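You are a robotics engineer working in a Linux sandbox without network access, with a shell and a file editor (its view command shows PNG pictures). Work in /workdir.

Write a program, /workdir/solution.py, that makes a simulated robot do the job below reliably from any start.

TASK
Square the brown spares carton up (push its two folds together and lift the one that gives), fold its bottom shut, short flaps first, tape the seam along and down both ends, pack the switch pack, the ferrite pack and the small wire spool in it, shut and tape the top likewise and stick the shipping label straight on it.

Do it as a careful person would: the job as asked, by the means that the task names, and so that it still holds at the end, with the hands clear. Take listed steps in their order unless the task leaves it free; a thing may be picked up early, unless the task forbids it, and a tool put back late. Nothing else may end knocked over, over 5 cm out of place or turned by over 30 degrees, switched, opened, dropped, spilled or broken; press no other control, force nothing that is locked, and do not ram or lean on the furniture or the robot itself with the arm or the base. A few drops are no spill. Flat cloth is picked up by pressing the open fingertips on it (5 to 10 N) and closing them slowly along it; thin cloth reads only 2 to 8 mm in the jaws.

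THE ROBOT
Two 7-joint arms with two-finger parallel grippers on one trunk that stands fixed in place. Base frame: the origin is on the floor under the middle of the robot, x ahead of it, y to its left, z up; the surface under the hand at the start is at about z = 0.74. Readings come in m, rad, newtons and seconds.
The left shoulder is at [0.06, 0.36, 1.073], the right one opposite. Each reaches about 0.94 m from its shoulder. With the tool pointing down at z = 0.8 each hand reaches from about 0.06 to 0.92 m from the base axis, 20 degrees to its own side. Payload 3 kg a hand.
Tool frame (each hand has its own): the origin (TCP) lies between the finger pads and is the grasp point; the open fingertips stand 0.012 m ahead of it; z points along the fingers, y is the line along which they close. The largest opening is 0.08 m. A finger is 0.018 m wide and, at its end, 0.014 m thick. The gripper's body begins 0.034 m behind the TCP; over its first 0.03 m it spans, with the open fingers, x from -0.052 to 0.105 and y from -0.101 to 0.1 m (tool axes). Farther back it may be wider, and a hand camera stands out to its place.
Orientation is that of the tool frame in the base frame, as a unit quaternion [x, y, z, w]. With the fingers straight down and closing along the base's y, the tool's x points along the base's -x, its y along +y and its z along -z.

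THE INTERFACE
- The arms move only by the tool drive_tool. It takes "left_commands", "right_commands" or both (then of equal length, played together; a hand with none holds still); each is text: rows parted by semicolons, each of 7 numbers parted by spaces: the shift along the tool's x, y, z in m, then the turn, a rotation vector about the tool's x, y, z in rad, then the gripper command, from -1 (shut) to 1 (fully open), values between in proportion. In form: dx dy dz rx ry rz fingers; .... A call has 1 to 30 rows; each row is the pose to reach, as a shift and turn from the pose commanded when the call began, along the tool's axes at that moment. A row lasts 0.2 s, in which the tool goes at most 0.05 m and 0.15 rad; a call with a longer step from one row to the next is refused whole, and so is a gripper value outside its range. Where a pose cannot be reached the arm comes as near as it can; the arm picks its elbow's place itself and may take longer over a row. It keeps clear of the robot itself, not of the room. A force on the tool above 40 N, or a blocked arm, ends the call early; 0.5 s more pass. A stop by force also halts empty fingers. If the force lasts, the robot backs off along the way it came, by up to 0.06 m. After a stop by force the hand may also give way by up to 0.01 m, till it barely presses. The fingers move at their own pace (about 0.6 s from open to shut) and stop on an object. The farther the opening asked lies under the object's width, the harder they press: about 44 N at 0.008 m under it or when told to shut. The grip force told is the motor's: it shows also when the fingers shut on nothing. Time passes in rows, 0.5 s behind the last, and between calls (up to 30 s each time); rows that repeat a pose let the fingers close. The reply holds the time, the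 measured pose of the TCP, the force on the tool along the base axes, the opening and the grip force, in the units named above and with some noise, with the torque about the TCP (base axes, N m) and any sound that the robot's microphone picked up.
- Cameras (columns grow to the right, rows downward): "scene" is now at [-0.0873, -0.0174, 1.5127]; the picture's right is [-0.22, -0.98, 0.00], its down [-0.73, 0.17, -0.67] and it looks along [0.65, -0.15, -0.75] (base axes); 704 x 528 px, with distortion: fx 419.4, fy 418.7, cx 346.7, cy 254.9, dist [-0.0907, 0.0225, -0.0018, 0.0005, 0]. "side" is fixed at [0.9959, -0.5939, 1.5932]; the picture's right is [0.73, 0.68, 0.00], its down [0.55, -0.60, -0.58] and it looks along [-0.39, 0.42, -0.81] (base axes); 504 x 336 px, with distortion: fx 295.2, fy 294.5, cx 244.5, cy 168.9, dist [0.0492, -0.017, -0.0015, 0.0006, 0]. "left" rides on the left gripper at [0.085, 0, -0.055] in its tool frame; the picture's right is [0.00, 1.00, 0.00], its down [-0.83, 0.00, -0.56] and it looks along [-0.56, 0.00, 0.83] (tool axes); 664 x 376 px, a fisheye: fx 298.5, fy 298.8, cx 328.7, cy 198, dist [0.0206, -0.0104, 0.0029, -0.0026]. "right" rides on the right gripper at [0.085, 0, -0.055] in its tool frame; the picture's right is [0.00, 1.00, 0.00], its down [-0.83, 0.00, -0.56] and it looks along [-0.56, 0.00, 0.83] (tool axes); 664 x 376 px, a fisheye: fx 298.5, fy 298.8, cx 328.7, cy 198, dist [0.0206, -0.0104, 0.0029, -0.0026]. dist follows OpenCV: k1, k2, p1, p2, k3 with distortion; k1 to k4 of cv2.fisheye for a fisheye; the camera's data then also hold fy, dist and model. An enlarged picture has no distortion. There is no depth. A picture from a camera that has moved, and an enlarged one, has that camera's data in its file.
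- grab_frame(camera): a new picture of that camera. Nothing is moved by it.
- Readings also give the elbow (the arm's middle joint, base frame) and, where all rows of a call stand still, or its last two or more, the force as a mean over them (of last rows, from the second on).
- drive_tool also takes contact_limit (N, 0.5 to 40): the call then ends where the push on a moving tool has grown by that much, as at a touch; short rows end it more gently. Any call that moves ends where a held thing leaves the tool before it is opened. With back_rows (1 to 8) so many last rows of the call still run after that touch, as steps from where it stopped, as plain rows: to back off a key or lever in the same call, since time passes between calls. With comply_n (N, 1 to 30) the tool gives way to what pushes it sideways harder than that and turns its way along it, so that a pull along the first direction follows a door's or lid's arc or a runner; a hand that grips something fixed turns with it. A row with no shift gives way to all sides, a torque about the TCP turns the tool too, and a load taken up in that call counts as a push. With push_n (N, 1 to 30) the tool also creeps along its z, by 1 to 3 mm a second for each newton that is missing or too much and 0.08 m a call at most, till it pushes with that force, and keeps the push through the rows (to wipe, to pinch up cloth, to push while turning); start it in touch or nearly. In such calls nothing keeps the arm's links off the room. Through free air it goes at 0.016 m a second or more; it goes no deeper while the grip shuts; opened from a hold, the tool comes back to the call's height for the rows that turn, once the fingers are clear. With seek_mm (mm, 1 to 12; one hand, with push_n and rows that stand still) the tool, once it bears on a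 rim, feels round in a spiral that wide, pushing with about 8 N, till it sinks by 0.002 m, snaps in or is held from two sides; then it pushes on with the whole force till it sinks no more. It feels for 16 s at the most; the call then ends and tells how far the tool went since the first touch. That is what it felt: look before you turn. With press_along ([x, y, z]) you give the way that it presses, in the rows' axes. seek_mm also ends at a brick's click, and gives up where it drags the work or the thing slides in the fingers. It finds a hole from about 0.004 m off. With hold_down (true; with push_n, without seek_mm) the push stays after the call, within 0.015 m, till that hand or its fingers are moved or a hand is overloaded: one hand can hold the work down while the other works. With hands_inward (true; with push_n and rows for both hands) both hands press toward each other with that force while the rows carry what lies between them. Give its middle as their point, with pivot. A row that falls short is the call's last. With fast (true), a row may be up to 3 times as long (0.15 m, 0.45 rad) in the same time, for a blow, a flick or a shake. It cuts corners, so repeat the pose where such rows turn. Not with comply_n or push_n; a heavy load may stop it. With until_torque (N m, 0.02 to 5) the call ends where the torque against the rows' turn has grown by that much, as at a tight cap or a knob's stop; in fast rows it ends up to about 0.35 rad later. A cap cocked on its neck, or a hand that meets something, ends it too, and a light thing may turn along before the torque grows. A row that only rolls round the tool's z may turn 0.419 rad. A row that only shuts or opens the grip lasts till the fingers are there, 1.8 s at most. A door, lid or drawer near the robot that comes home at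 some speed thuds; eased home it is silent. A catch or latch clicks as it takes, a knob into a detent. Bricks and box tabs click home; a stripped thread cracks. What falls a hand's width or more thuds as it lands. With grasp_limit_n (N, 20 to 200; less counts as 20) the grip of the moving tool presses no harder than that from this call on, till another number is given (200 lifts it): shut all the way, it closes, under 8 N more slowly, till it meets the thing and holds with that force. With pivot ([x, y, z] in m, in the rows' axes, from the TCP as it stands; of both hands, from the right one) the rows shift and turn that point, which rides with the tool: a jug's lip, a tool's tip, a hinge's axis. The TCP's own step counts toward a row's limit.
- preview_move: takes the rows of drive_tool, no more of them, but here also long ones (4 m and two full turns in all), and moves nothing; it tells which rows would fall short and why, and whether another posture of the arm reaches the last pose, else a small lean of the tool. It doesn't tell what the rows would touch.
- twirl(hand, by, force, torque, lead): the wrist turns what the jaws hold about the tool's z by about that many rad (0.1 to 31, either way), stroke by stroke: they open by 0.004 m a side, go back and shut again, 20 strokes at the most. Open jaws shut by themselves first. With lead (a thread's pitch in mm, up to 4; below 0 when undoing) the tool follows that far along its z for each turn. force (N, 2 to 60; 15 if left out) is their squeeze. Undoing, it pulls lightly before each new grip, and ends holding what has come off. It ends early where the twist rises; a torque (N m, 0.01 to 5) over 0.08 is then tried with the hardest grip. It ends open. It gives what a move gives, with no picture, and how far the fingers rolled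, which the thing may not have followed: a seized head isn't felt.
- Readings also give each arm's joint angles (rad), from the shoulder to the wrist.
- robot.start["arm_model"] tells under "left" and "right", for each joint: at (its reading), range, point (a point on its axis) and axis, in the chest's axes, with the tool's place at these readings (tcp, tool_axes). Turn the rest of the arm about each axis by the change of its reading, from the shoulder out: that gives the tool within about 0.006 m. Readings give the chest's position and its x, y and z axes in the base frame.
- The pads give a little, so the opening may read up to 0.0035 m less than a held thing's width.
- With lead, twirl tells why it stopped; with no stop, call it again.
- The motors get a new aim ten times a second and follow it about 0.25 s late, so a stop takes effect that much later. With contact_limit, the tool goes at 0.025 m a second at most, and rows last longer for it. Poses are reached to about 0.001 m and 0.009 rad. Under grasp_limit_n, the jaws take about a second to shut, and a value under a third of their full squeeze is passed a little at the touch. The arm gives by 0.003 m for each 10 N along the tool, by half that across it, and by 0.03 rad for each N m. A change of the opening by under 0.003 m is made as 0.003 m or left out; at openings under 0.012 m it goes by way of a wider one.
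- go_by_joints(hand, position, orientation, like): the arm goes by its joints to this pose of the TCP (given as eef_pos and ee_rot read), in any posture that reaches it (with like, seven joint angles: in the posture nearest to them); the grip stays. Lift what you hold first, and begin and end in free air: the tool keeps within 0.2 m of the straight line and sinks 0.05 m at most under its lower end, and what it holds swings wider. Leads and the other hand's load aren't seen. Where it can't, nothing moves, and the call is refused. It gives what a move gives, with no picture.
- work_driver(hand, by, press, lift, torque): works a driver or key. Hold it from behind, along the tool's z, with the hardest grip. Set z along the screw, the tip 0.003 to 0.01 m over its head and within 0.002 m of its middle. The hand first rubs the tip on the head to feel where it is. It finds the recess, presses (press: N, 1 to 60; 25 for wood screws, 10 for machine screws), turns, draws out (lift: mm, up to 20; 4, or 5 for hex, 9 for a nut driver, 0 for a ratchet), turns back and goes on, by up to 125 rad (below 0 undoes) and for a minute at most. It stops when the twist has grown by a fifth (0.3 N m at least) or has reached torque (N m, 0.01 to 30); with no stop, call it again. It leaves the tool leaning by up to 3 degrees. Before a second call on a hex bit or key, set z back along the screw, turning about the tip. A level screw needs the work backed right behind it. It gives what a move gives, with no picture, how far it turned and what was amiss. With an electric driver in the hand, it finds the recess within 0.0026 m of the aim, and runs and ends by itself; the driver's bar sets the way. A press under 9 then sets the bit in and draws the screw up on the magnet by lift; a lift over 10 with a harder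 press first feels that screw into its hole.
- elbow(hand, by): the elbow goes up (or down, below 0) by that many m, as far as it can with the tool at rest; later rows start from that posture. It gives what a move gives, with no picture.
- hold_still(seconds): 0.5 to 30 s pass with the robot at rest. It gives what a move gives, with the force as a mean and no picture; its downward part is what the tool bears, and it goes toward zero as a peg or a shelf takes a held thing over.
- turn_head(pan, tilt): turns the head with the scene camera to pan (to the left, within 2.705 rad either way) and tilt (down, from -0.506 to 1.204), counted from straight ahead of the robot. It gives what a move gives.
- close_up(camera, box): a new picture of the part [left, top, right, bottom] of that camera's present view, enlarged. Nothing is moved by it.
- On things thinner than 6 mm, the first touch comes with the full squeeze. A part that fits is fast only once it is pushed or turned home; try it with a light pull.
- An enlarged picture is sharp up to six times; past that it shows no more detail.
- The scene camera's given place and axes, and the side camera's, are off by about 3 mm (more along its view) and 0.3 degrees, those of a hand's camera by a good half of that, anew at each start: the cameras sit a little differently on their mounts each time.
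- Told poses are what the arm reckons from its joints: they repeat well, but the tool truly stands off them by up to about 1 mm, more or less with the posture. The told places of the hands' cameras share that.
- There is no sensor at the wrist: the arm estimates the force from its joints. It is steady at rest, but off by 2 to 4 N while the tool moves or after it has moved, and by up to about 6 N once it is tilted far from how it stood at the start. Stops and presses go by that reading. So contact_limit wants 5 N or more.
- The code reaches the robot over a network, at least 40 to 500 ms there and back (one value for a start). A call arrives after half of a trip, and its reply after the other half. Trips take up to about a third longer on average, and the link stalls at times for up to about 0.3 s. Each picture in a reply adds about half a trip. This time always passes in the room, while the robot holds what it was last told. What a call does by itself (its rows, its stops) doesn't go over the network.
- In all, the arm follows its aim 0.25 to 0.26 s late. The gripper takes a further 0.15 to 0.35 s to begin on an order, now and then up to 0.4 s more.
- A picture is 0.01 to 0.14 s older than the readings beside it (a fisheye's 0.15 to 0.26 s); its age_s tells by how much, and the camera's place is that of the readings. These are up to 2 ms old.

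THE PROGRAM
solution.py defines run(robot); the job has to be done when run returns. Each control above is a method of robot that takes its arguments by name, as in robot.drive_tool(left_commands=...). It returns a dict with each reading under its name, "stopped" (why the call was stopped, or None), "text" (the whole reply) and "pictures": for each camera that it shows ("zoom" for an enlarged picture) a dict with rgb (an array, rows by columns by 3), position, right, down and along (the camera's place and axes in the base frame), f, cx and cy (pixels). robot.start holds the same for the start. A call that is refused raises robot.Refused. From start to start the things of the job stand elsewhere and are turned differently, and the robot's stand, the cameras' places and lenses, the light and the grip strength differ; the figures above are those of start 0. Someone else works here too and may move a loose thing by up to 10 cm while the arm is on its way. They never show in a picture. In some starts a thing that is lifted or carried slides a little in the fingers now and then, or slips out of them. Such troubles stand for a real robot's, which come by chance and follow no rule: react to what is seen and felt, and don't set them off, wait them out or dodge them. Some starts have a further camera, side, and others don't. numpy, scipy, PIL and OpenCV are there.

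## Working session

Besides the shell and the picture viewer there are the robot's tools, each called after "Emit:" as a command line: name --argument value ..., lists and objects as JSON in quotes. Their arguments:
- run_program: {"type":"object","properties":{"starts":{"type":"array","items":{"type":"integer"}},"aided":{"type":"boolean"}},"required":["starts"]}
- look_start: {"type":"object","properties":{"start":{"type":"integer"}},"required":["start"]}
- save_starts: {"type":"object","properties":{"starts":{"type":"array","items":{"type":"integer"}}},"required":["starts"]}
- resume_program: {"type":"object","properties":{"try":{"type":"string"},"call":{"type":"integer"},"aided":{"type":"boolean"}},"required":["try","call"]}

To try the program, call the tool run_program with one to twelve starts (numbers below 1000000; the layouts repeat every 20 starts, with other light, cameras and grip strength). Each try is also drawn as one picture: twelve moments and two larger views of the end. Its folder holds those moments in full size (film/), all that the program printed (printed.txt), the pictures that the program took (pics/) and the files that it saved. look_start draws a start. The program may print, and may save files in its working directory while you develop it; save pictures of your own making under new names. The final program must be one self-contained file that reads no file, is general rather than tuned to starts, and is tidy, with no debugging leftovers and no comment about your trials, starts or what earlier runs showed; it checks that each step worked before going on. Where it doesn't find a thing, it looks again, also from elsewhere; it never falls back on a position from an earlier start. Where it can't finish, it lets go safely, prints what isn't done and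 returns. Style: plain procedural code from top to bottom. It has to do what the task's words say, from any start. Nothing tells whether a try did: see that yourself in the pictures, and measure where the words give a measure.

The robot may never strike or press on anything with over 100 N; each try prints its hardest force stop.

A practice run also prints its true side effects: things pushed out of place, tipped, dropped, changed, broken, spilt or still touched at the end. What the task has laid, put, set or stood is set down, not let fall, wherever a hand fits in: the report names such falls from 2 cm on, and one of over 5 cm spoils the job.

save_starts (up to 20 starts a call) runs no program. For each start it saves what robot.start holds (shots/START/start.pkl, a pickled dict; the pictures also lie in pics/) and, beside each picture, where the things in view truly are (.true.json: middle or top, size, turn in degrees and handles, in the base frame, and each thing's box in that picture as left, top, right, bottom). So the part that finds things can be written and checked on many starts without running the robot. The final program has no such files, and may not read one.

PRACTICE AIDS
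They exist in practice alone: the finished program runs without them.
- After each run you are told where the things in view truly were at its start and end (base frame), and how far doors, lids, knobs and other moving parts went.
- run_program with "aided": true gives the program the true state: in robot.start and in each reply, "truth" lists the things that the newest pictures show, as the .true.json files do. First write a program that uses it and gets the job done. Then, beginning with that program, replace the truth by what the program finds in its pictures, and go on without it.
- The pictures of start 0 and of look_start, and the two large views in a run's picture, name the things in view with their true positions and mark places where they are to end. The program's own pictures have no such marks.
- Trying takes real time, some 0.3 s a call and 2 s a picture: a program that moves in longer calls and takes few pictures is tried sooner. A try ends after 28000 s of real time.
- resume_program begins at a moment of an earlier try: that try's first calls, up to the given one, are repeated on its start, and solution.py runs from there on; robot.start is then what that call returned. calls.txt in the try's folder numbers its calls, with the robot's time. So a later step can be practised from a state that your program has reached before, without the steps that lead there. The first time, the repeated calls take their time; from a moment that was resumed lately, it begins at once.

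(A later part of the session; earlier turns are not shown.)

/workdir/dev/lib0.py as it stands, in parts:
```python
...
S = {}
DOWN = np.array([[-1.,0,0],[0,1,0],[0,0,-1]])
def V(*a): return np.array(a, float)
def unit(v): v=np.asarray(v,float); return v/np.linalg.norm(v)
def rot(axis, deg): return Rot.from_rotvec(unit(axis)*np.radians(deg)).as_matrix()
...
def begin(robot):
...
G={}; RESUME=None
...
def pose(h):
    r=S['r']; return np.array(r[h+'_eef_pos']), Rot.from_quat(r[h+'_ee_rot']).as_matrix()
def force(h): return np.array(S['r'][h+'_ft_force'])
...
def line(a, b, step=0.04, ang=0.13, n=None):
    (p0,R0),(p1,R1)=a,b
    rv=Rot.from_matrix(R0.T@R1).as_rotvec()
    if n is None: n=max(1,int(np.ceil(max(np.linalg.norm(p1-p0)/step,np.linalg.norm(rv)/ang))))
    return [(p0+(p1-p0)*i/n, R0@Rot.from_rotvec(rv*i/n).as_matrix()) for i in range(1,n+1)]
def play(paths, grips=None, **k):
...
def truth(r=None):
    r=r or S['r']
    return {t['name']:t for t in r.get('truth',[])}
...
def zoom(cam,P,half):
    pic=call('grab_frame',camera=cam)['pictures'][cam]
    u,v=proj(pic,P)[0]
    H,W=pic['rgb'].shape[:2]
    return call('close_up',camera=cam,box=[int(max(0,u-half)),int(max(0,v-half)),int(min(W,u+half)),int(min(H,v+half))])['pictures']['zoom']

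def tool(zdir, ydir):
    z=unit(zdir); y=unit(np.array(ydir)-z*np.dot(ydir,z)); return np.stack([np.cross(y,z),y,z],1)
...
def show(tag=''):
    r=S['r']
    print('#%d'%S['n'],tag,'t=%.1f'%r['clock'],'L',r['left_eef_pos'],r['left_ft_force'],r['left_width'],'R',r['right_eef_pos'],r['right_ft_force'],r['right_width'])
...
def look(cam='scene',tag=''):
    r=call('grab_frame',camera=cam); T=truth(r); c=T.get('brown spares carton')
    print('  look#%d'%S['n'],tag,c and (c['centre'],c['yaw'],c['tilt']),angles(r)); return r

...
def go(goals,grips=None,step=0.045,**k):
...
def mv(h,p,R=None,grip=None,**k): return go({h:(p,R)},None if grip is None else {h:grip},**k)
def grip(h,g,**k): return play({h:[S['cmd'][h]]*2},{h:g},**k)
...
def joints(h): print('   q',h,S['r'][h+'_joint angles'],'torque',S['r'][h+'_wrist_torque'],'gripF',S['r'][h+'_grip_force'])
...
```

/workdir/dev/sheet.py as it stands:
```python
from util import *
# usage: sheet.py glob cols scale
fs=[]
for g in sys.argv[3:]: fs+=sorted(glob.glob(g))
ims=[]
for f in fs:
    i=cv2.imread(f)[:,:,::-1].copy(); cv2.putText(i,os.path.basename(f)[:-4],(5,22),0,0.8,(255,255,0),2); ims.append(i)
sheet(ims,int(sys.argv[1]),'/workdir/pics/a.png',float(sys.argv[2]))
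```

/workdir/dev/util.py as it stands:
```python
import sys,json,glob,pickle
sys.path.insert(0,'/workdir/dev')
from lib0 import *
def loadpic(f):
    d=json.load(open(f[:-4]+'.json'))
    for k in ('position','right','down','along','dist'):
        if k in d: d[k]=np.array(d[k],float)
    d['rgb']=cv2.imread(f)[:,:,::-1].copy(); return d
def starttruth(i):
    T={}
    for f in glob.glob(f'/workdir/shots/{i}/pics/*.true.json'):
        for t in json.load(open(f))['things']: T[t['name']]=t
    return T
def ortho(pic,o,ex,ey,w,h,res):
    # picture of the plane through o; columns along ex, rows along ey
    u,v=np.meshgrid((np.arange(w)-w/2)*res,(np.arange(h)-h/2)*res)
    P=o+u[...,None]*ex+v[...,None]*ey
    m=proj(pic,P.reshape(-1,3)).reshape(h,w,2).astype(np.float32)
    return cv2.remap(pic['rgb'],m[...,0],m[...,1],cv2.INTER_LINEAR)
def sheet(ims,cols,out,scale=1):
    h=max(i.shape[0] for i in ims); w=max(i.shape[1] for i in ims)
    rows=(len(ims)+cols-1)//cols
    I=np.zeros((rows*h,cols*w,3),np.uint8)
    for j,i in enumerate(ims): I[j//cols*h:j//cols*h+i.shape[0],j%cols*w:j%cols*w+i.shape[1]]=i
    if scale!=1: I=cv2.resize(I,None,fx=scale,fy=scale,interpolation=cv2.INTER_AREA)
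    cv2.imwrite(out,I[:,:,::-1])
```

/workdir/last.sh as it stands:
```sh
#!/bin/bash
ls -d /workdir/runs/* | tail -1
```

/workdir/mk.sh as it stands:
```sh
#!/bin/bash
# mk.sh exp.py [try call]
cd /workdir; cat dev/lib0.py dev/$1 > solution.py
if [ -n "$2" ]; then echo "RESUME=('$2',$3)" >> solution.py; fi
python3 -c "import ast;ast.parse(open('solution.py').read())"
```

Emit:
resume_program --try "016_start11" --call 96 --aided true

```text
start 11: the program ran to its end; ended at 198 s after 23 calls; force stops 0; side effects: spares carton back bottom is still touched; spares carton front bottom is still touched; picture: runs/017_start11/film.png
truly, at the start (base frame, m): brown spares carton middle [0.528, -0.166, 0.742], turned -94.0 degrees; switch pack middle [0.397, 0.037, 0.757], turned 50.0 degrees; brown spares carton inside top [0.489, -0.164, 0.818], turned -94.0 degrees; ferrite pack middle [0.52, 0.053, 0.756], turned 156.0 degrees; small wire spool middle [0.491, 0.179, 0.756], turned 55.0 degrees; shipping label middle [0.639, 0.168, 0.815], turned -82.0 degrees; label feeder middle [0.671, 0.173, 0.777], turned -82.0 degrees; brown spares carton back bottom flap middle [0.434, -0.31, 0.751], turned to 0.0 degrees (shut 90.0, open 0.0); brown spares carton front bottom flap middle [0.445, -0.16, 0.742], turned to 0.0 degrees (shut 90.0, open 0.0); brown spares carton left bottom flap middle [0.451, -0.126, 0.748], turned to 0.0 degrees (shut 90.0, open 0.0); brown spares carton back wall middle [0.517, -0.316, 0.751], turned to 178.0 degrees (shut 90.0, open 0.0); brown spares carton left wall middle [0.531, -0.131, 0.748], turned to 2.0 degrees (shut 90.0, open 0.0); brown spares carton right bottom flap middle [0.435, -0.345, 0.744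], turned to -0.0 degrees (shut 90.0, open 0.0); brown spares carton right wall middle [0.515, -0.351, 0.744], turned to 2.0 degrees (shut 90.0, open 0.0); brown spares carton back top flap middle [0.601, -0.322, 0.751], turned to 0.0 degrees (shut 90.0, open 0.0); brown spares carton left top flap middle [0.611, -0.137, 0.748], turned to 0.0 degrees (shut 90.0, open 0.0)
truly, at the end (base frame, m): brown spares carton middle [0.446, -0.149, 0.861], turned -93.0 degrees; switch pack middle [0.397, 0.037, 0.757], turned 50.0 degrees; brown spares carton inside top [0.522, -0.153, 0.901], turned -93.0 degrees; ferrite pack middle [0.491, 0.095, 0.756], turned 170.0 degrees; small wire spool middle [0.491, 0.179, 0.756], turned 55.0 degrees; shipping label middle [0.639, 0.168, 0.815], turned -82.0 degrees; brown spares carton front bottom flap middle [0.448, -0.149, 0.945], turned to 2.9 degrees (shut 90.0, open 0.0); brown spares carton back bottom flap middle [0.597, -0.157, 0.945], turned to 2.9 degrees (shut 90.0, open 0.0); brown spares carton left bottom flap middle [0.527, -0.059, 0.937], turned to 27.5 degrees (shut 90.0, open 0.0); brown spares carton back wall middle [0.599, -0.158, 0.861], turned to 90.2 degrees (shut 90.0, open 0.0); brown spares carton right bottom flap middle [0.517, -0.246, 0.937], turned to 29.0 degrees (shut 90.0, open 0.0); brown spares carton left wall middle [0.528, -0.042, 0.861], turned to 89.8 degrees (shut 90.0, open 0.0); brown spares carton front top flap middle [0.446, -0.149, 0.778], turned to 0.2 degrees (shut 90.0, open 0.0); brown spares carton right wall middle [0.517, -0.265, 0.861], turned to 89.8 degrees (shut 90.0, open 0.0); brown spares carton back top flap middle [0.599, -0.158, 0.778], turned to 0.6 degrees (shut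 90.0, open 0.0); brown spares carton left top flap middle [0.528, -0.042, 0.782], turned to 1.4 degrees (shut 90.0, open 0.0)
truly, parts that move: brown spares carton back bottom flap turns from 90 (shut) to 0 (open) degrees: 0 at the start, -0.6 to 2.9 on the way, 2.9 at the end; brown spares carton front bottom flap turns from 90 (shut) to 0 (open) degrees: 0 at the start, 0 to 2.9 on the way, 2.9 at the end; brown spares carton left bottom flap turns from 90 (shut) to 0 (open) degrees: 0 at the start, 0 to 52.4 on the way, 27.5 at the end; brown spares carton back wall turns from 90 (shut) to 0 (open) degrees: 178 at the start, 90.2 to 178 on the way, 90.2 at the end; brown spares carton left wall turns from 90 (shut) to 0 (open) degrees: 2 at the start, 2 to 89.8 on the way, 89.8 at the end; brown spares carton right bottom flap turns from 90 (shut) to 0 (open) degrees: -0 at the start, -0 to 55.9 on the way, 29 at the end; brown spares carton right wall turns from 90 (shut) to 0 (open) degrees: 2 at the start, 2 to 89.8 on the way, 89.8 at the end; brown spares carton back top flap turns from 90 (shut) to 0 (open) degrees: 0 at the start, 0 to 0.6 on the way, 0.6 at the end
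  look#97  ([0.447, -0.122, 0.861], -94.0, 90) bb=-1 bt=0 bw=91 fb=0 ft=0 lb=0 lw=89 rb=1 rt=1 rw=89
#100 0.09 t=172.7 L [0.5304, -0.0361, 0.9586] [2.1, 5.9, 3.0] 0.0 R [0.5171, -0.219, 0.9579] [0.1, -4.5, 0.1] 0.0
  look#101  ([0.447, -0.121, 0.861], -94.0, 90) bb=-1 bt=0 bw=91 fb=0 lb=37 lt=1 lw=89 rb=36 rt=1 rw=89
#102 0.07 t=175.1 L [0.5283, -0.0561, 0.9585] [2.0, 5.0, 1.5] 0.0 R [0.5184, -0.198, 0.9583] [0.1, -3.3, 0.4] 0.0
  look#103  ([0.446, -0.123, 0.861], -93.0, 90) bb=-1 bt=0 bw=91 fb=0 lb=49 lt=1 lw=89 rb=52 rt=1 rw=89
#104 0.06 t=177.4 L [0.5278, -0.0665, 0.9584] [1.0, 3.6, 1.2] 0.0 R [0.519, -0.1879, 0.9587] [2.2, -1.9, 2.1] 0.0
  look#105  ([0.446, -0.127, 0.861], -93.0, 90) bb=-1 bt=0 bw=91 fb=0 lb=52 lt=1 lw=89 rb=56 rt=1 rw=89
  look#109  ([0.445, -0.149, 0.861], -93.0, 90) bb=-1 bt=0 bw=91 fb=0 ft=0 lb=28 lt=1 lw=89 rb=29 rt=1 rw=89
[[ 0.9758 -0.0698 -0.2074]
 [-0.0682 -0.9976  0.0145]
 [-0.2079  0.     -0.9781]] [[-0.9758  0.0698  0.2074]
 [ 0.0682  0.9976 -0.0145]
 [-0.2079  0.     -0.9781]]
   >> ['left hand out of reach, approached as far as the arm can: row 6 (row 6: the arm is stretched; short by 0.005 m and 0.0 rad)']
#111  t=188.1 L [0.6263, -0.1303, 1.0334] [1.0, -1.0, 0.7] 0.0 R [0.4189, -0.1203, 1.033] [0.4, -1.1, -0.5] 0.0
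#112  t=190.0 L [0.6256, -0.13, 0.9736] [1.1, -1.0, 1.5] 0.0 R [0.4184, -0.1202, 0.9723] [1.9, -0.4, 0.7] 0.0
#114 0.08 t=193.8 L [0.6103, -0.125, 0.9764] [21.8, -1.9, 1.3] 0.0 R [0.4376, -0.1211, 0.9717] [-21.5, 1.5, -0.1] 0.0
  look#115  ([0.446, -0.149, 0.861], -93.0, 90) bb=3 bt=1 bw=90 fb=3 ft=0 lb=28 lt=1 lw=90 rb=29 rw=90
```

```bash
cd /workdir; R=$(./last.sh); head -9 $R/printed.txt; cd dev; python3 sheet.py 3 0.8 "$R/pics/*zoom.png"
```

```text
  look#97  ([0.447, -0.122, 0.861], -94.0, 90) bb=-1 bt=0 bw=91 fb=0 ft=0 lb=0 lw=89 rb=1 rt=1 rw=89
#100 0.09 t=172.7 L [0.5304, -0.0361, 0.9586] [2.1, 5.9, 3.0] 0.0 R [0.5171, -0.219, 0.9579] [0.1, -4.5, 0.1] 0.0
  look#101  ([0.447, -0.121, 0.861], -94.0, 90) bb=-1 bt=0 bw=91 fb=0 lb=37 lt=1 lw=89 rb=36 rt=1 rw=89
#102 0.07 t=175.1 L [0.5283, -0.0561, 0.9585] [2.0, 5.0, 1.5] 0.0 R [0.5184, -0.198, 0.9583] [0.1, -3.3, 0.4] 0.0
  look#103  ([0.446, -0.123, 0.861], -93.0, 90) bb=-1 bt=0 bw=91 fb=0 lb=49 lt=1 lw=89 rb=52 rt=1 rw=89
#104 0.06 t=177.4 L [0.5278, -0.0665, 0.9584] [1.0, 3.6, 1.2] 0.0 R [0.519, -0.1879, 0.9587] [2.2, -1.9, 2.1] 0.0
  look#105  ([0.446, -0.127, 0.861], -93.0, 90) bb=-1 bt=0 bw=91 fb=0 lb=52 lt=1 lw=89 rb=56 rt=1 rw=89
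  look#109  ([0.445, -0.149, 0.861], -93.0, 90) bb=-1 bt=0 bw=91 fb=0 ft=0 lb=28 lt=1 lw=89 rb=29 rt=1 rw=89
[[ 0.9758 -0.0698 -0.2074]
```

View /workdir/pics/a.png

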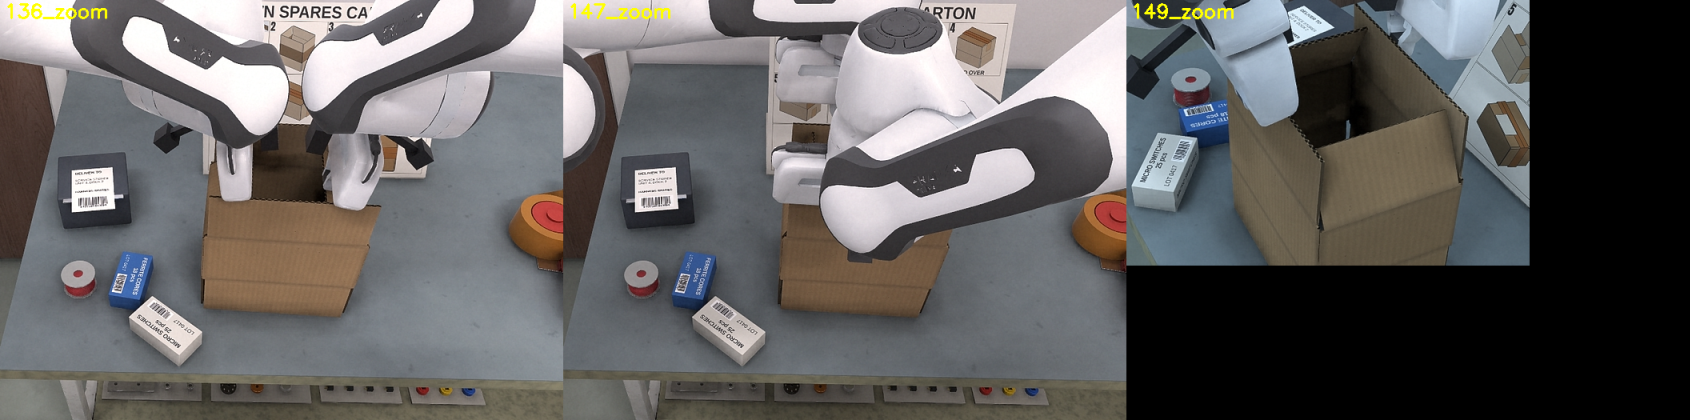

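```bash
cd /workdir
cat > dev/e11.py <<'E'
def run(robot):
    begin(robot)
    sc=robot.start['pictures']['scene']
    mv('right',V(0.4,-0.55,1.1))
    P=sc['position']+0.72*unit(sc['along']+0.1*sc['right']*-1-0.12*sc['down'])
    d=unit(P-sc['position'])
    zz=unit(-Z-d*np.dot(-Z,d))
    for nm,R in (('side',tool(zz,d)),('front',tool(zz,np.cross(d,zz)*-1))):
        mv('left',P-0.06*-zz,R,1); show()
        p,R=pose('left'); z=zoom('scene',p-0.1*R[:,2],95); pickle.dump((z,p,R),open(nm+'.pkl','wb'))
    mv('left',V(0.45,0.3,1.05),DOWN,-1)
    # table probing with the right hand over the carton-free strip
    Q=V(0.52,-0.30,0.745)
    for t in (35,45,55,65,-20,-30,-45,-60):
        if t>0: R=rot(X,t)@tool(-Z,[1,0,0])
        else: R=rot(X,-t)@tool(-Z,[-1,0,0])
        a=np.radians(abs(t)); h=max(0.02,(0.052 if t>0 else 0.105)*np.sin(a)-0.034*np.cos(a))
        mv('right',Q+(h+0.06)*Z,R,-1); mv('right',Q+(h+0.025)*Z,step=0.02)
        mv('right',Q-0.01*Z,contact_limit=6); print(t,'tcp above carton top',pose('right')[0][2]-0.7527,force('right'),S['r']['right_wrist_torque'])
        mv('right',Q+(h+0.08)*Z)
E
./mk.sh e11.py
```

```text
(no output)
```

Emit:
run_program --starts '[11]' --aided true

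```text
start 11: the program ran to its end; ended at 87 s after 40 calls; force stops 0; side effects: none; picture: runs/018_start11/film.png
truly, at the start (base frame, m): brown spares carton middle [0.528, -0.166, 0.742], turned -94.0 degrees; switch pack middle [0.397, 0.037, 0.757], turned 50.0 degrees; brown spares carton inside top [0.489, -0.164, 0.818], turned -94.0 degrees; ferrite pack middle [0.52, 0.053, 0.756], turned 156.0 degrees; small wire spool middle [0.491, 0.179, 0.756], turned 55.0 degrees; shipping label middle [0.639, 0.168, 0.815], turned -82.0 degrees; label feeder middle [0.671, 0.173, 0.777], turned -82.0 degrees; brown spares carton back bottom flap middle [0.434, -0.31, 0.751], turned to 0.0 degrees (shut 90.0, open 0.0); brown spares carton front bottom flap middle [0.445, -0.16, 0.742], turned to 0.0 degrees (shut 90.0, open 0.0); brown spares carton left bottom flap middle [0.451, -0.126, 0.748], turned to 0.0 degrees (shut 90.0, open 0.0); brown spares carton back wall middle [0.517, -0.316, 0.751], turned to 178.0 degrees (shut 90.0, open 0.0); brown spares carton left wall middle [0.531, -0.131, 0.748], turned to 2.0 degrees (shut 90.0, open 0.0); brown spares carton right bottom flap middle [0.435, -0.345, 0.744], turned to -0.0 degrees (shut 90.0, open 0.0); brown spares carton right wall middle [0.515, -0.351, 0.744], turned to 2.0 degrees (shut 90.0, open 0.0); brown spares carton back top flap middle [0.601, -0.322, 0.751], turned to 0.0 degrees (shut 90.0, open 0.0); brown spares carton left top flap middle [0.611, -0.137, 0.748], turned to 0.0 degrees (shut 90.0, open 0.0)
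truly, at the end (base frame, m): brown spares carton middle [0.531, -0.168, 0.742], turned -95.0 degrees; switch pack middle [0.397, 0.037, 0.757], turned 50.0 degrees; brown spares carton inside top [0.491, -0.165, 0.818], turned -95.0 degrees; ferrite pack middle [0.52, 0.053, 0.756], turned 156.0 degrees; small wire spool middle [0.491, 0.179, 0.756], turned 55.0 degrees; shipping label middle [0.639, 0.168, 0.815], turned -82.0 degrees; brown spares carton back wall middle [0.518, -0.317, 0.751], turned to 178.0 degrees (shut 90.0, open 0.0); brown spares carton right wall middle [0.515, -0.353, 0.744], turned to 2.0 degrees (shut 90.0, open 0.0); brown spares carton right top flap middle [0.595, -0.359, 0.744], turned to 0.0 degrees (shut 90.0, open 0.0); brown spares carton back top flap middle [0.602, -0.324, 0.751], turned to 0.0 degrees (shut 90.0, open 0.0); brown spares carton right bottom flap middle [0.436, -0.346, 0.744], turned to 0.0 degrees (shut 90.0, open 0.0); brown spares carton back bottom flap middle [0.435, -0.31, 0.751], turned to 0.0 degrees (shut 90.0, open 0.0); brown spares carton front top flap middle [0.614, -0.175, 0.742], turned to 0.0 degrees (shut 90.0, open 0.0); brown spares carton front bottom flap middle [0.447, -0.161, 0.742], turned to 0.0 degrees (shut 90.0, open 0.0); brown spares carton left wall middle [0.533, -0.133, 0.748], turned to 2.0 degrees (shut 90.0, open 0.0); brown spares carton left top flap middle [0.613, -0.14, 0.748], turned to 0.0 degrees (shut 90.0, open 0.0)
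truly, parts that move: brown spares carton back bottom flap turns from 90 (shut) to 0 (open) degrees: 0 at the start, 0 to 0 on the way, 0 at the end; brown spares carton front bottom flap turns from 90 (shut) to 0 (open) degrees: 0 at the start, 0 to 0 on the way, 0 at the end; brown spares carton left bottom flap turns from 90 (shut) to 0 (open) degrees: 0 at the start, 0 to 0 on the way, 0 at the end; brown spares carton back wall turns from 90 (shut) to 0 (open) degrees: 178 at the start, 178 to 178 on the way, 178 at the end; brown spares carton left wall turns from 90 (shut) to 0 (open) degrees: 2 at the start, 2 to 2 on the way, 2 at the end; brown spares carton right bottom flap turns from 90 (shut) to 0 (open) degrees: -0 at the start, -0 to -0 on the way, 0 at the end; brown spares carton right wall turns from 90 (shut) to 0 (open) degrees: 2 at the start, 2 to 2 on the way, 2 at the end; brown spares carton back top flap turns from 90 (shut) to 0 (open) degrees: 0 at the start, 0 to 0 on the way, 0 at the end
#2  t=6.5 L [0.3863, 0.0749, 0.9688] [1.8, -0.1, -0.1] 0.0799 R [0.4, -0.5503, 1.0999] [1.0, -1.3, -0.5] 0.0799
#5  t=11.5 L [0.386, 0.075, 0.9688] [0.5, -0.9, 0.8] 0.0799 R [0.4, -0.5502, 1.0999] [0.7, -3.7, -0.7] 0.0799
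35 tcp above carton top 0.014399999999999968 [ 1.2 -0.6  2.2] [-0.33, 0.15, 0.06]
45 tcp above carton top 0.014599999999999946 [0.1 0.3 3. ] [-0.24, -0.18, 0.02]
55 tcp above carton top 0.013299999999999979 [1.2 0.7 1. ] [-0.27, -0.03, 0.15]
65 tcp above carton top 0.02510000000000001 [1.3 1.8 2.2] [-0.47, 0.06, 0.04]
   >> ['right hand out of reach, approached as far as the arm can: row 23 (row 23: joint 5, 6 at its end (1 is at the shoulder); short by 0.002 m and 0.07 rad)']
-20 tcp above carton top 0.014799999999999924 [ 1.  -0.3  1.3] [-0.11, 0.09, -0.01]
   >> ['right hand out of reach, approached as far as the arm can: row 3 (row 3: joint 5, 6 at its end (1 is at the shoulder); short by 0.009 m and 0.0 rad)']
   >> ['right hand out of reach, approached as far as the arm can: row 2 (row 2: joint 5, 6 at its end (1 is at the shoulder); short by 0.01 m and 0.14 rad)']
-30 tcp above carton top 0.014499999999999957 [1.3 1.2 2.2] [-0.26, 0.2, 0.03]
   >> ['right hand out of reach, approached as far as the arm can: row 3 (row 3: joint 5, 6 at its end (1 is at the shoulder); short by 0.008 m and 0.017 rad)']
   >> ['right hand out of reach, approached as far as the arm can: row 2 (row 2: joint 5, 6 at its end (1 is at the shoulder); short by 0.003 m and 0.157 rad)']
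-45 tcp above carton top 0.013399999999999967 [ 0.3 -1.5  3. ] [-0.27, 0.11, -0.1]
   >> ['right hand out of reach, approached as far as the arm can: row 3 (row 3: joint 5, 6 at its end (1 is at the shoulder); short by 0.023 m and 0.0 rad)']
   >> ['right hand out of reach, approached as far as the arm can: row 1 (row 1: joint 5, 6 at its end (1 is at the shoulder); short by 0.0 m and 0.052 rad)']
-60 tcp above carton top 0.012799999999999923 [1.4 0.6 1.8] [-0.26, 0.39, 0.07]
   >> ['right hand out of reach, approached as far as the arm can: row 3 (row 3: joint 5, 6 at its end (1 is at the shoulder); short by 0.034 m and 0.017 rad)']
```

```bash
cd /workdir; R=$(./last.sh); cat > dev/t1.py <<E
from util import *
ims=[]
for nm,ax in (('side',0),('front',1)):
    z,p,R=pickle.load(open('$R/'+nm+'.pkl','rb'))
    res=0.0005
    I=ortho(z,p-0.1*R[:,2],R[:,ax],R[:,2],600,600,res)
    for k in range(-14,15,2):
        c=int(300+k*0.01/res); cv2.line(I,(c,0),(c,600),(0,255,0) if k else (255,0,0),1) if k%4==0 else None
        cv2.line(I,(0,c),(600,c),(0,255,0),1) if (k-10)%4==0 else None
        cv2.putText(I,str(k),(c,12),0,0.4,(255,0,0),1); cv2.putText(I,str(k-10),(2,c),0,0.4,(255,0,0),1)
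    ims.append(I)
sheet(ims,2,'/workdir/pics/a.png')
E
cd dev; python3 t1.py
```

```text
(no output)
```

View /workdir/pics/a.png

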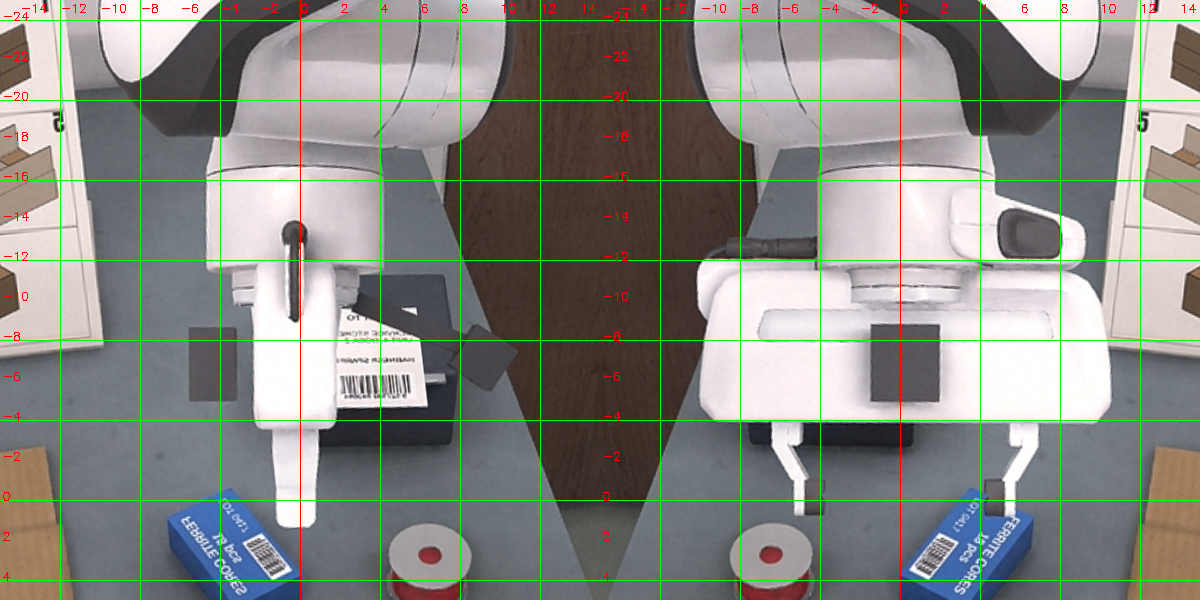

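```bash
cd /workdir
cat > dev/e12.py <<'E'
def sc(a): return np.sin(np.radians(a)),np.cos(np.radians(a))
def run(robot):
    begin(robot)
    B,o=G['B'],G['o']
    T=truth(look()); f=T['brown spares carton back bottom flap']; c=T['brown spares carton']
    pv=V(*f['pivot']); off=-0.015
    P=pv+B@V(-0.057,off,0)
    def Rp(a,B=B): s,c=sc(a); return B@tool([c,0,-s],[-s,0,-c])
    mv('right',S['cmd']['right'][0]+V(0,0,0.08))
    mv('left',V(0.45,0.2,1.1))
    mv('right',P+B@V(-0.05,0,0.08),Rp(50),0.3)
    mv('right',P+B@V(-0.05,0,0.005),Rp(35))
    mv('right',P,step=0.02)
    mv('right',P+V(0.02,0,0.08),grip=-1,step=0.012); show(); look()
    Q=V(0.58,-0.2,0.74+0.30)
    mv('right',Q,Rp(90,np.eye(3)),step=0.03); show(); look()
    RL=rot(X,-30)@tool(-Z,X); r=0.10
    def arc(th):
        s,c=sc(th); return Q+V(-r*s+0.014*c,0.1117-off+r*c+0.012*s,-0.004)
    mv('left',arc(12)+0.06*Z,RL,-1); mv('left',arc(12),step=0.02); show()
    play({'left':[(arc(t),RL) for t in list(range(18,135,6))+[135,138,138]]}); show(); look()
    play({'left':[(arc(t),RL) for t in range(132,70,-6)]}); look()
    mv('left',arc(70)+V(0,0.12,0.08))
    # turn and set down
    c=V(0.50,-0.15,0.74); G['c']=c; W=lambda *p:c+V(*p)
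    mv('right',W(off,-0.0767,0.30),DOWN,step=0.03)
    mv('right',W(off,-0.0767,0.24),step=0.02)
    mv('right',W(off,-0.0767,0.21),contact_limit=5); show(); look()
    h=pose('right')[0][2]-0.74-0.167; print('pinch radius',h)
    def fl(side,a,u,r):
        s,c=sc(a); return W(u,side*(0.0767+r*s),0.167+r*c),rot(X,-side*a)@DOWN
    p,R=fl(1,0,0.05,0.058); R=rot(X,-30)@DOWN
    mv('left',p+V(0,0.02,0.06),R,0); mv('left',p,step=0.02); show()
    go({'left':fl(1,30,0.05,0.058)},{'left':-1},step=0.008); show(); look()
    play({'left':[fl(1,30+a*0.5,0.05,0.058) for a in range(5,61,5)],'right':[fl(-1,a,off,h) for a in range(5,61,5)]}); show(); look()
    zoom('scene',W(0,0,0.15),130)
    grip('right',0); p,R=S['cmd']['right']; mv('right',p-0.06*R[:,2]); look()
    RR=tool(-Z,-X); G['RR']=RR
    mv('right',W(0,-0.1,0.32),RR,-1); joints('right'); joints('left')
    for e in (-1,1):
        def tip(a,r=0.058):
            s,c=sc(a); return W(e*(0.1117-r*s+0.016*np.sign(c)*min(1,abs(c)*3)),0.02,0.163+r*c+0.012+0.002*s),RR
        mv('right',tip(-8)[0]+0.05*Z); mv('right',*tip(-8),step=0.02)
        play({'right':[tip(a) for a in list(range(0,131,8))+[130,130]]}); show(e); look()
        play({'right':[tip(a) for a in range(120,40,-12)]}); mv('right',W(0,0.02,0.27)); look()
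    zoom('scene',W(0,0,0.15),130)
    mv('right',W(0,-0.02,0.25),grip=1); mv('right',W(0,-0.02,0.177),step=0.015); show(); look()
    zoom('scene',W(0,0,0.15),130)
E
./mk.sh e12.py 013_start11 36
```

```text
(no output)
```

Emit:
resume_program --try "013_start11" --call 36 --aided true

```text
start 11: the program crashed; ended at 128 s after 38 calls; force stops 2, the hardest at 49 N; side effects: spares carton right bottom is still touched; spares carton front bottom is still touched; picture: runs/019_start11/film.png
truly, at the start (base frame, m): brown spares carton middle [0.528, -0.166, 0.742], turned -94.0 degrees; switch pack middle [0.397, 0.037, 0.757], turned 50.0 degrees; brown spares carton inside top [0.489, -0.164, 0.818], turned -94.0 degrees; ferrite pack middle [0.52, 0.053, 0.756], turned 156.0 degrees; small wire spool middle [0.491, 0.179, 0.756], turned 55.0 degrees; shipping label middle [0.639, 0.168, 0.815], turned -82.0 degrees; label feeder middle [0.671, 0.173, 0.777], turned -82.0 degrees; brown spares carton back bottom flap middle [0.434, -0.31, 0.751], turned to 0.0 degrees (shut 90.0, open 0.0); brown spares carton front bottom flap middle [0.445, -0.16, 0.742], turned to 0.0 degrees (shut 90.0, open 0.0); brown spares carton left bottom flap middle [0.451, -0.126, 0.748], turned to 0.0 degrees (shut 90.0, open 0.0); brown spares carton back wall middle [0.517, -0.316, 0.751], turned to 178.0 degrees (shut 90.0, open 0.0); brown spares carton left wall middle [0.531, -0.131, 0.748], turned to 2.0 degrees (shut 90.0, open 0.0); brown spares carton right bottom flap middle [0.435, -0.345, 0.744], turned to -0.0 degrees (shut 90.0, open 0.0); brown spares carton right wall middle [0.515, -0.351, 0.744], turned to 2.0 degrees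 (shut 90.0, open 0.0); brown spares carton back top flap middle [0.601, -0.322, 0.751], turned to 0.0 degrees (shut 90.0, open 0.0); brown spares carton left top flap middle [0.611, -0.137, 0.748], turned to 0.0 degrees (shut 90.0, open 0.0)
truly, at the end (base frame, m): brown spares carton middle [0.539, -0.077, 0.86], turned 178.0 degrees; switch pack middle [0.397, 0.037, 0.757], turned 50.0 degrees; brown spares carton inside top [0.534, -0.142, 0.916], turned 178.0 degrees; ferrite pack middle [0.52, 0.053, 0.756], turned 156.0 degrees; small wire spool middle [0.491, 0.179, 0.756], turned 55.0 degrees; shipping label middle [0.639, 0.168, 0.815], turned -82.0 degrees; brown spares carton front bottom flap middle [0.538, -0.034, 0.925], turned to -43.3 degrees (shut 90.0, open 0.0); brown spares carton right bottom flap middle [0.388, -0.118, 0.947], turned to -0.3 degrees (shut 90.0, open 0.0); brown spares carton back bottom flap middle [0.462, -0.204, 0.971], turned to -24.2 degrees (shut 90.0, open 0.0); brown spares carton left bottom flap middle [0.61, -0.128, 0.957], turned to 1.4 degrees (shut 90.0, open 0.0); brown spares carton right wall middle [0.391, -0.138, 0.869], turned to 63.2 degrees (shut 90.0, open 0.0); brown spares carton left wall middle [0.614, -0.148, 0.88], turned to 63.2 degrees (shut 90.0, open 0.0); brown spares carton back wall middle [0.465, -0.208, 0.889], turned to 116.8 degrees (shut 90.0, open 0.0); brown spares carton front top flap middle [0.542, -0.103, 0.78], turned to 8.7 degrees (shut 90.0, open 0.0); brown spares carton left top flap middle [0.617, -0.167, 0.802], turned to -1.4 degrees (shut 90.0, open 0.0); brown spares carton right top flap middle [0.394, -0.157, 0.792], turned to 0.7 degrees (shut 90.0, open 0.0)
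truly, parts that move: brown spares carton back bottom flap turns from 90 (shut) to 0 (open) degrees: 0 at the start, -60.3 to 0.9 on the way, -24.2 at the end; brown spares carton front bottom flap turns from 90 (shut) to 0 (open) degrees: 0 at the start, -59.5 to 0 on the way, -43.3 at the end; brown spares carton left bottom flap turns from 90 (shut) to 0 (open) degrees: 0 at the start, 0 to 9.1 on the way, 1.4 at the end; brown spares carton back wall turns from 90 (shut) to 0 (open) degrees: 178 at the start, 47.8 to 178 on the way, 116.8 at the end; brown spares carton left wall turns from 90 (shut) to 0 (open) degrees: 2 at the start, 2 to 132.2 on the way, 63.2 at the end; brown spares carton right bottom flap turns from 90 (shut) to 0 (open) degrees: -0 at the start, -1.3 to -0 on the way, -0.3 at the end; brown spares carton right wall turns from 90 (shut) to 0 (open) degrees: 2 at the start, 2 to 132.2 on the way, 63.2 at the end; brown spares carton back top flap turns from 90 (shut) to 0 (open) degrees: 0 at the start, -0.1 to 0.7 on the way, 0.3 at the end
  t=98.4 L [0.4912, 0.0923, 1.1158] [1.7, 0.5, 1.6] 0.0 R [0.4934, -0.2272, 0.9879] [-0.1, -1.8, 3.3] 0.003
  look#57  ([0.535, -0.076, 0.861], -180.0, 90) bb=0 bt=-0 bw=101 fb=0 lb=2 lt=-1 lw=79 rb=-0 rt=-0 rw=79
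pinch radius 0.0809
#59  t=104.7 L [0.5505, -0.0727, 0.9643] [1.9, 0.1, 1.3] 0.04 R [0.4936, -0.2272, 0.9883] [0.8, -1.1, 1.4] 0.003
#60  t=106.9 L [0.55, -0.045, 0.9567] [1.3, -3.9, 1.1] 0.0033 R [0.4939, -0.2262, 0.9887] [0.9, 1.3, 1.6] 0.003
  look#61  ([0.535, -0.072, 0.861], -180.0, 90) bb=-3 bt=-0 bw=101 fb=-28 ft=1 lb=2 lt=-1 lw=79 rb=-0 rw=79
#62  t=110.9 L [0.5485, -0.0259, 0.9354] [1.1, -6.1, 2.8] 0.0033 R [0.484, -0.294, 0.947] [0.0, 7.9, 1.6] 0.003
  look#63  ([0.534, -0.075, 0.861], 180.0, 90) bb=-60 bt=1 bw=103 fb=-60 ft=1 lb=2 lt=-1 lw=77 rb=-0 rw=77
  look#68  ([0.536, -0.089, 0.864], 180.0, 67) bb=-32 bt=0 bw=103 fb=-36 ft=-1 lb=2 lt=-1 lw=77 rb=-0 rw=77
   q right [1.321, -0.496, -0.991, 2.367, -0.459, 1.119, -0.96] torque [-0.02, -0.09, -0.06] gripF 20.6
   q left [-0.045, 0.407, 0.597, 2.131, 1.45, 0.675, -0.763] torque [0.07, -0.28, 0.05] gripF 26.3
   >> ['stopped in row 5 (right hand): the force on the tool passed its limit at 49 N (the readings are from after the stop); the commanded pose is now the measured one']
   >> ['stopped in row 2 (right hand): the force on the tool passed its limit at 47 N (the readings are from after the stop); the commanded pose is now the measured one']
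#72 -1 t=126.6 L [0.5523, -0.0192, 0.9351] [3.6, 1.3, 1.5] 0.0033 R [0.3674, -0.129, 1.0017] [0.2, -1.4, 7.4] 0.0
  look#73  ([0.539, -0.077, 0.86], 178.0, 76) bb=-24 bw=117 fb=-43 ft=9 lb=1 lt=-1 lw=63 rb=-0 rt=1 rw=63
Traceback (most recent call last):
  File "solution.py", line 191, in run
    play({'right':[tip(a) for a in range(120,40,-12)]}); mv('right',W(0,0.02,0.27)); look()
    ~~~~^^^^^^^^^^^^^^^^^^^^^^^^^^^^^^^^^^^^^^^^^^^^^^^
  File "solution.py", line 49, in play
    r=call('drive_tool',**args,**k)
  File "solution.py", line 29, in call
    r=getattr(S['robot'],name)(**k)
Refused: row 1 steps farther than a row can; nothing moved
```

```bash
cd /workdir; R=$(./last.sh); head -14 $R/printed.txt; cd dev; python3 sheet.py 3 0.8 "$R/pics/*zoom.png"
```

```text
  look#37  ([0.526, -0.194, 0.742], -94.0, 0) bb=0 bt=0 bw=134 fb=0 lb=0 lt=0 lw=46 rb=-0 rt=-0 rw=46
   >> ["right hand out of reach, approached as far as the arm can: row 3 (row 3: the arm would meet the robot's body; short by 0.015 m and 0.052 rad)"]
#43  t=68.8 L [0.4501, 0.1998, 1.0998] [0.4, 0.6, -0.2] 0.0 R [0.4408, -0.3066, 0.949] [0.8, -1.1, 1.3] 0.0033
  look#44  ([0.512, -0.188, 0.79], -94.0, 25) bb=-6 bt=0 bw=136 fb=0 ft=3 lb=0 lt=-0 lw=44 rb=-0 rt=-0 rw=44
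#45  t=74.0 L [0.4502, 0.2002, 1.0999] [1.7, -0.1, 0.7] 0.0 R [0.5933, -0.2006, 1.0447] [0.4, -0.9, -1.9] 0.003
  look#46  ([0.467, -0.094, 0.92], -90.0, 91) bb=-2 bt=0 bw=128 fb=0 ft=1 lb=0 lw=52 rb=-0 rt=-0 rw=52
#48  t=79.0 L [0.573, 0.0273, 1.0355] [1.0, 0.6, 1.4] 0.0 R [0.593, -0.2009, 1.0454] [0.8, -0.8, -1.8] 0.003
#49  t=84.5 L [0.5028, -0.1391, 1.0356] [0.8, 4.0, 1.0] 0.0 R [0.5933, -0.2019, 1.045] [1.0, -2.9, -0.3] 0.003
  look#50  ([0.477, -0.291, 0.915], -89.0, 88) bb=-5 bt=0 bw=48 fb=0 ft=1 lb=9 lt=-1 lw=132 rb=-0 rt=-0 rw=132
  look#52  ([0.438, -0.167, 0.917], -90.0, 89) bb=-3 bt=0 bw=98 fb=0 ft=1 lb=2 lt=-1 lw=82 rb=-0 rt=-0 rw=82
#56  t=98.4 L [0.4912, 0.0923, 1.1158] [1.7, 0.5, 1.6] 0.0 R [0.4934, -0.2272, 0.9879] [-0.1, -1.8, 3.3] 0.003
  look#57  ([0.535, -0.076, 0.861], -180.0, 90) bb=0 bt=-0 bw=101 fb=0 lb=2 lt=-1 lw=79 rb=-0 rt=-0 rw=79
pinch radius 0.0809
#59  t=104.7 L [0.5505, -0.0727, 0.9643] [1.9, 0.1, 1.3] 0.04 R [0.4936, -0.2272, 0.9883] [0.8, -1.1, 1.4] 0.003
```

View /workdir/pics/a.png

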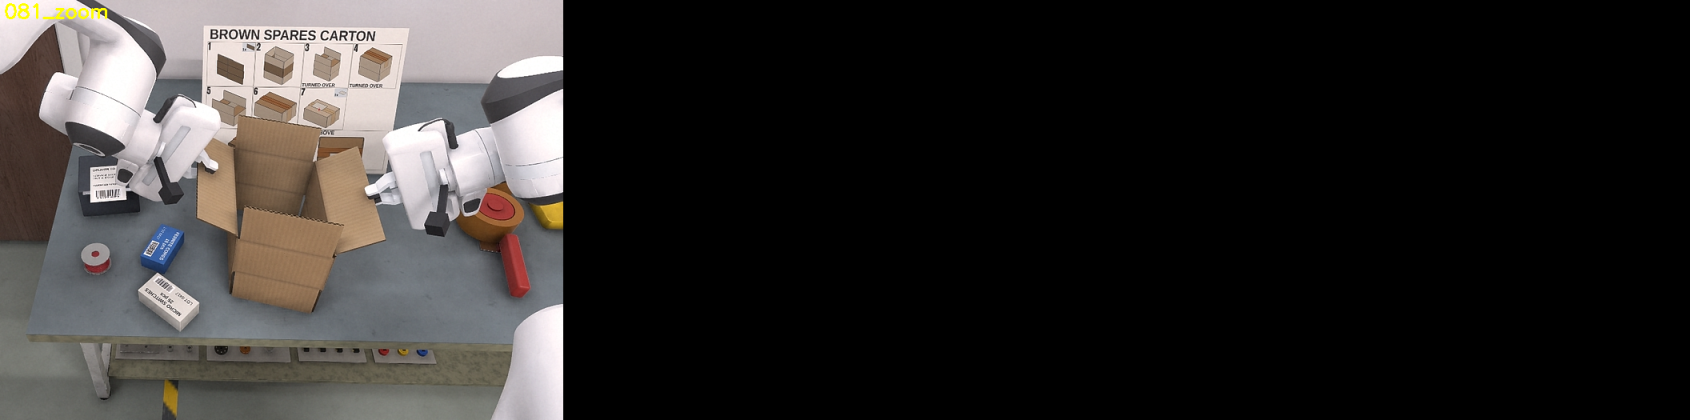

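```bash
cd /workdir
cat > dev/e12.py <<'E'
def sc(a): return np.sin(np.radians(a)),np.cos(np.radians(a))
def run(robot):
    begin(robot)
    B,o=G['B'],G['o']
    T=truth(look()); f=T['brown spares carton back bottom flap']; c=T['brown spares carton']
    pv=V(*f['pivot']); off=0.04
    P=pv+B@V(-0.057,off,0)
    RV=rot(X,-20)@tool(-Z,X)
    def Rp(a,B=B): return B@rot(Y,a-90)@RV
    mv('right',S['cmd']['right'][0]+V(0,-0.15,0.15))
    mv('left',P+B@V(-0.05,0.02,0.09),Rp(50),0.3)
    mv('left',P+B@V(-0.05,0.0,0.005),Rp(35))
    mv('left',P,step=0.02); joints('left')
    mv('left',P+V(0.02,0,0.08),grip=-1,step=0.012); show(); look()
    Q=V(0.55,-0.1,0.74+0.30)
    mv('left',Q,RV,step=0.03); show(); look()
    RR=rot(X,25)@tool(-Z,-X)
    def arc(th):
        s,c=sc(th); r=np.interp(th,[30,90],[0.10,0.09]); return Q+V(-r*s+0.014*c,-0.1117-off+r*c+0.012*s,-0.004)
    mv('right',arc(22)+0.06*Z,RR,-1); mv('right',arc(22),step=0.02); show()
    play({'right':[(arc(t),RR) for t in list(range(28,135,6))+[135,140,140]]}); show(); look()
    play({'right':[(arc(t),RR) for t in range(132,65,-6)]}); look()
    mv('right',arc(70)+V(0,-0.03,0.07)); mv('right',V(0.5,-0.35,1.12))
    # turn and set down
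    c=V(0.50,-0.15,0.74); G['c']=c; W=lambda *p:c+V(*p)
    RB=rot(Z,90)@RV
    mv('left',W(-off,0.0767,0.30),RB,step=0.03)
    mv('left',W(-off,0.0767,0.25),step=0.02)
    mv('left',W(-off,0.0767,0.21),contact_limit=5); show(); look()
    h=pose('left')[0][2]-0.74-0.167; print('pinch radius',h)
    RA=tool(-Z,-X); G.update(RA=RA,RB=RB,h=h,off=off)
    def fl(a):
        s,c=sc(a); return W(-off,0.0767+h*s,0.167+h*c),rot(X,-a)@RB
    def fr(a,r=0.06):
        s,c=sc(a); return W(0.0,-(0.0767+r*s-0.011*c),0.167+r*c+0.012+0.002*s),RA
    mv('right',W(0.06,-0.065,0.30),RA); mv('right',fr(-5)[0]+V(0.06,0,0),step=0.02); show()
    A=list(range(0,81,5))+list(range(75,39,-5))
    play({'left':[fl(a) for a in A],'right':[(fr(a)[0]+V(max(0,0.06-0.002*a)*(i<16),0,0),RA) for i,a in enumerate(A)]}); show(); look()
    mv('right',W(0,-0.06,0.27),step=0.02); look()
    zoom('scene',W(0,0,0.15),130)
    for e in (-1,1):
        def tip(a,r=0.058):
            s,c=sc(a); return W(e*(0.1117-r*s+0.016*np.sign(c)*min(1,abs(c)*3)),-0.005,0.163+r*c+0.012+0.002*s),RA
        mv('right',tip(-12)[0]+0.04*Z); mv('right',*tip(-12),step=0.02)
        r=play({'right':[tip(a) for a in list(range(-8,131,7))+[130,130]]}); show(e); look()
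        if r['stopped']: return
        play({'right':[tip(a) for a in range(120,40,-12)]}); mv('right',W(0,-0.02,0.27)); look()
    zoom('scene',W(0,0,0.15),130)
    mv('right',W(0,-0.02,0.25),grip=1); mv('right',W(0,-0.02,0.177),step=0.015); show(); look()
    zoom('scene',W(0,0,0.15),130)
E
./mk.sh e12.py 013_start11 36
```

```text
(no output)
```

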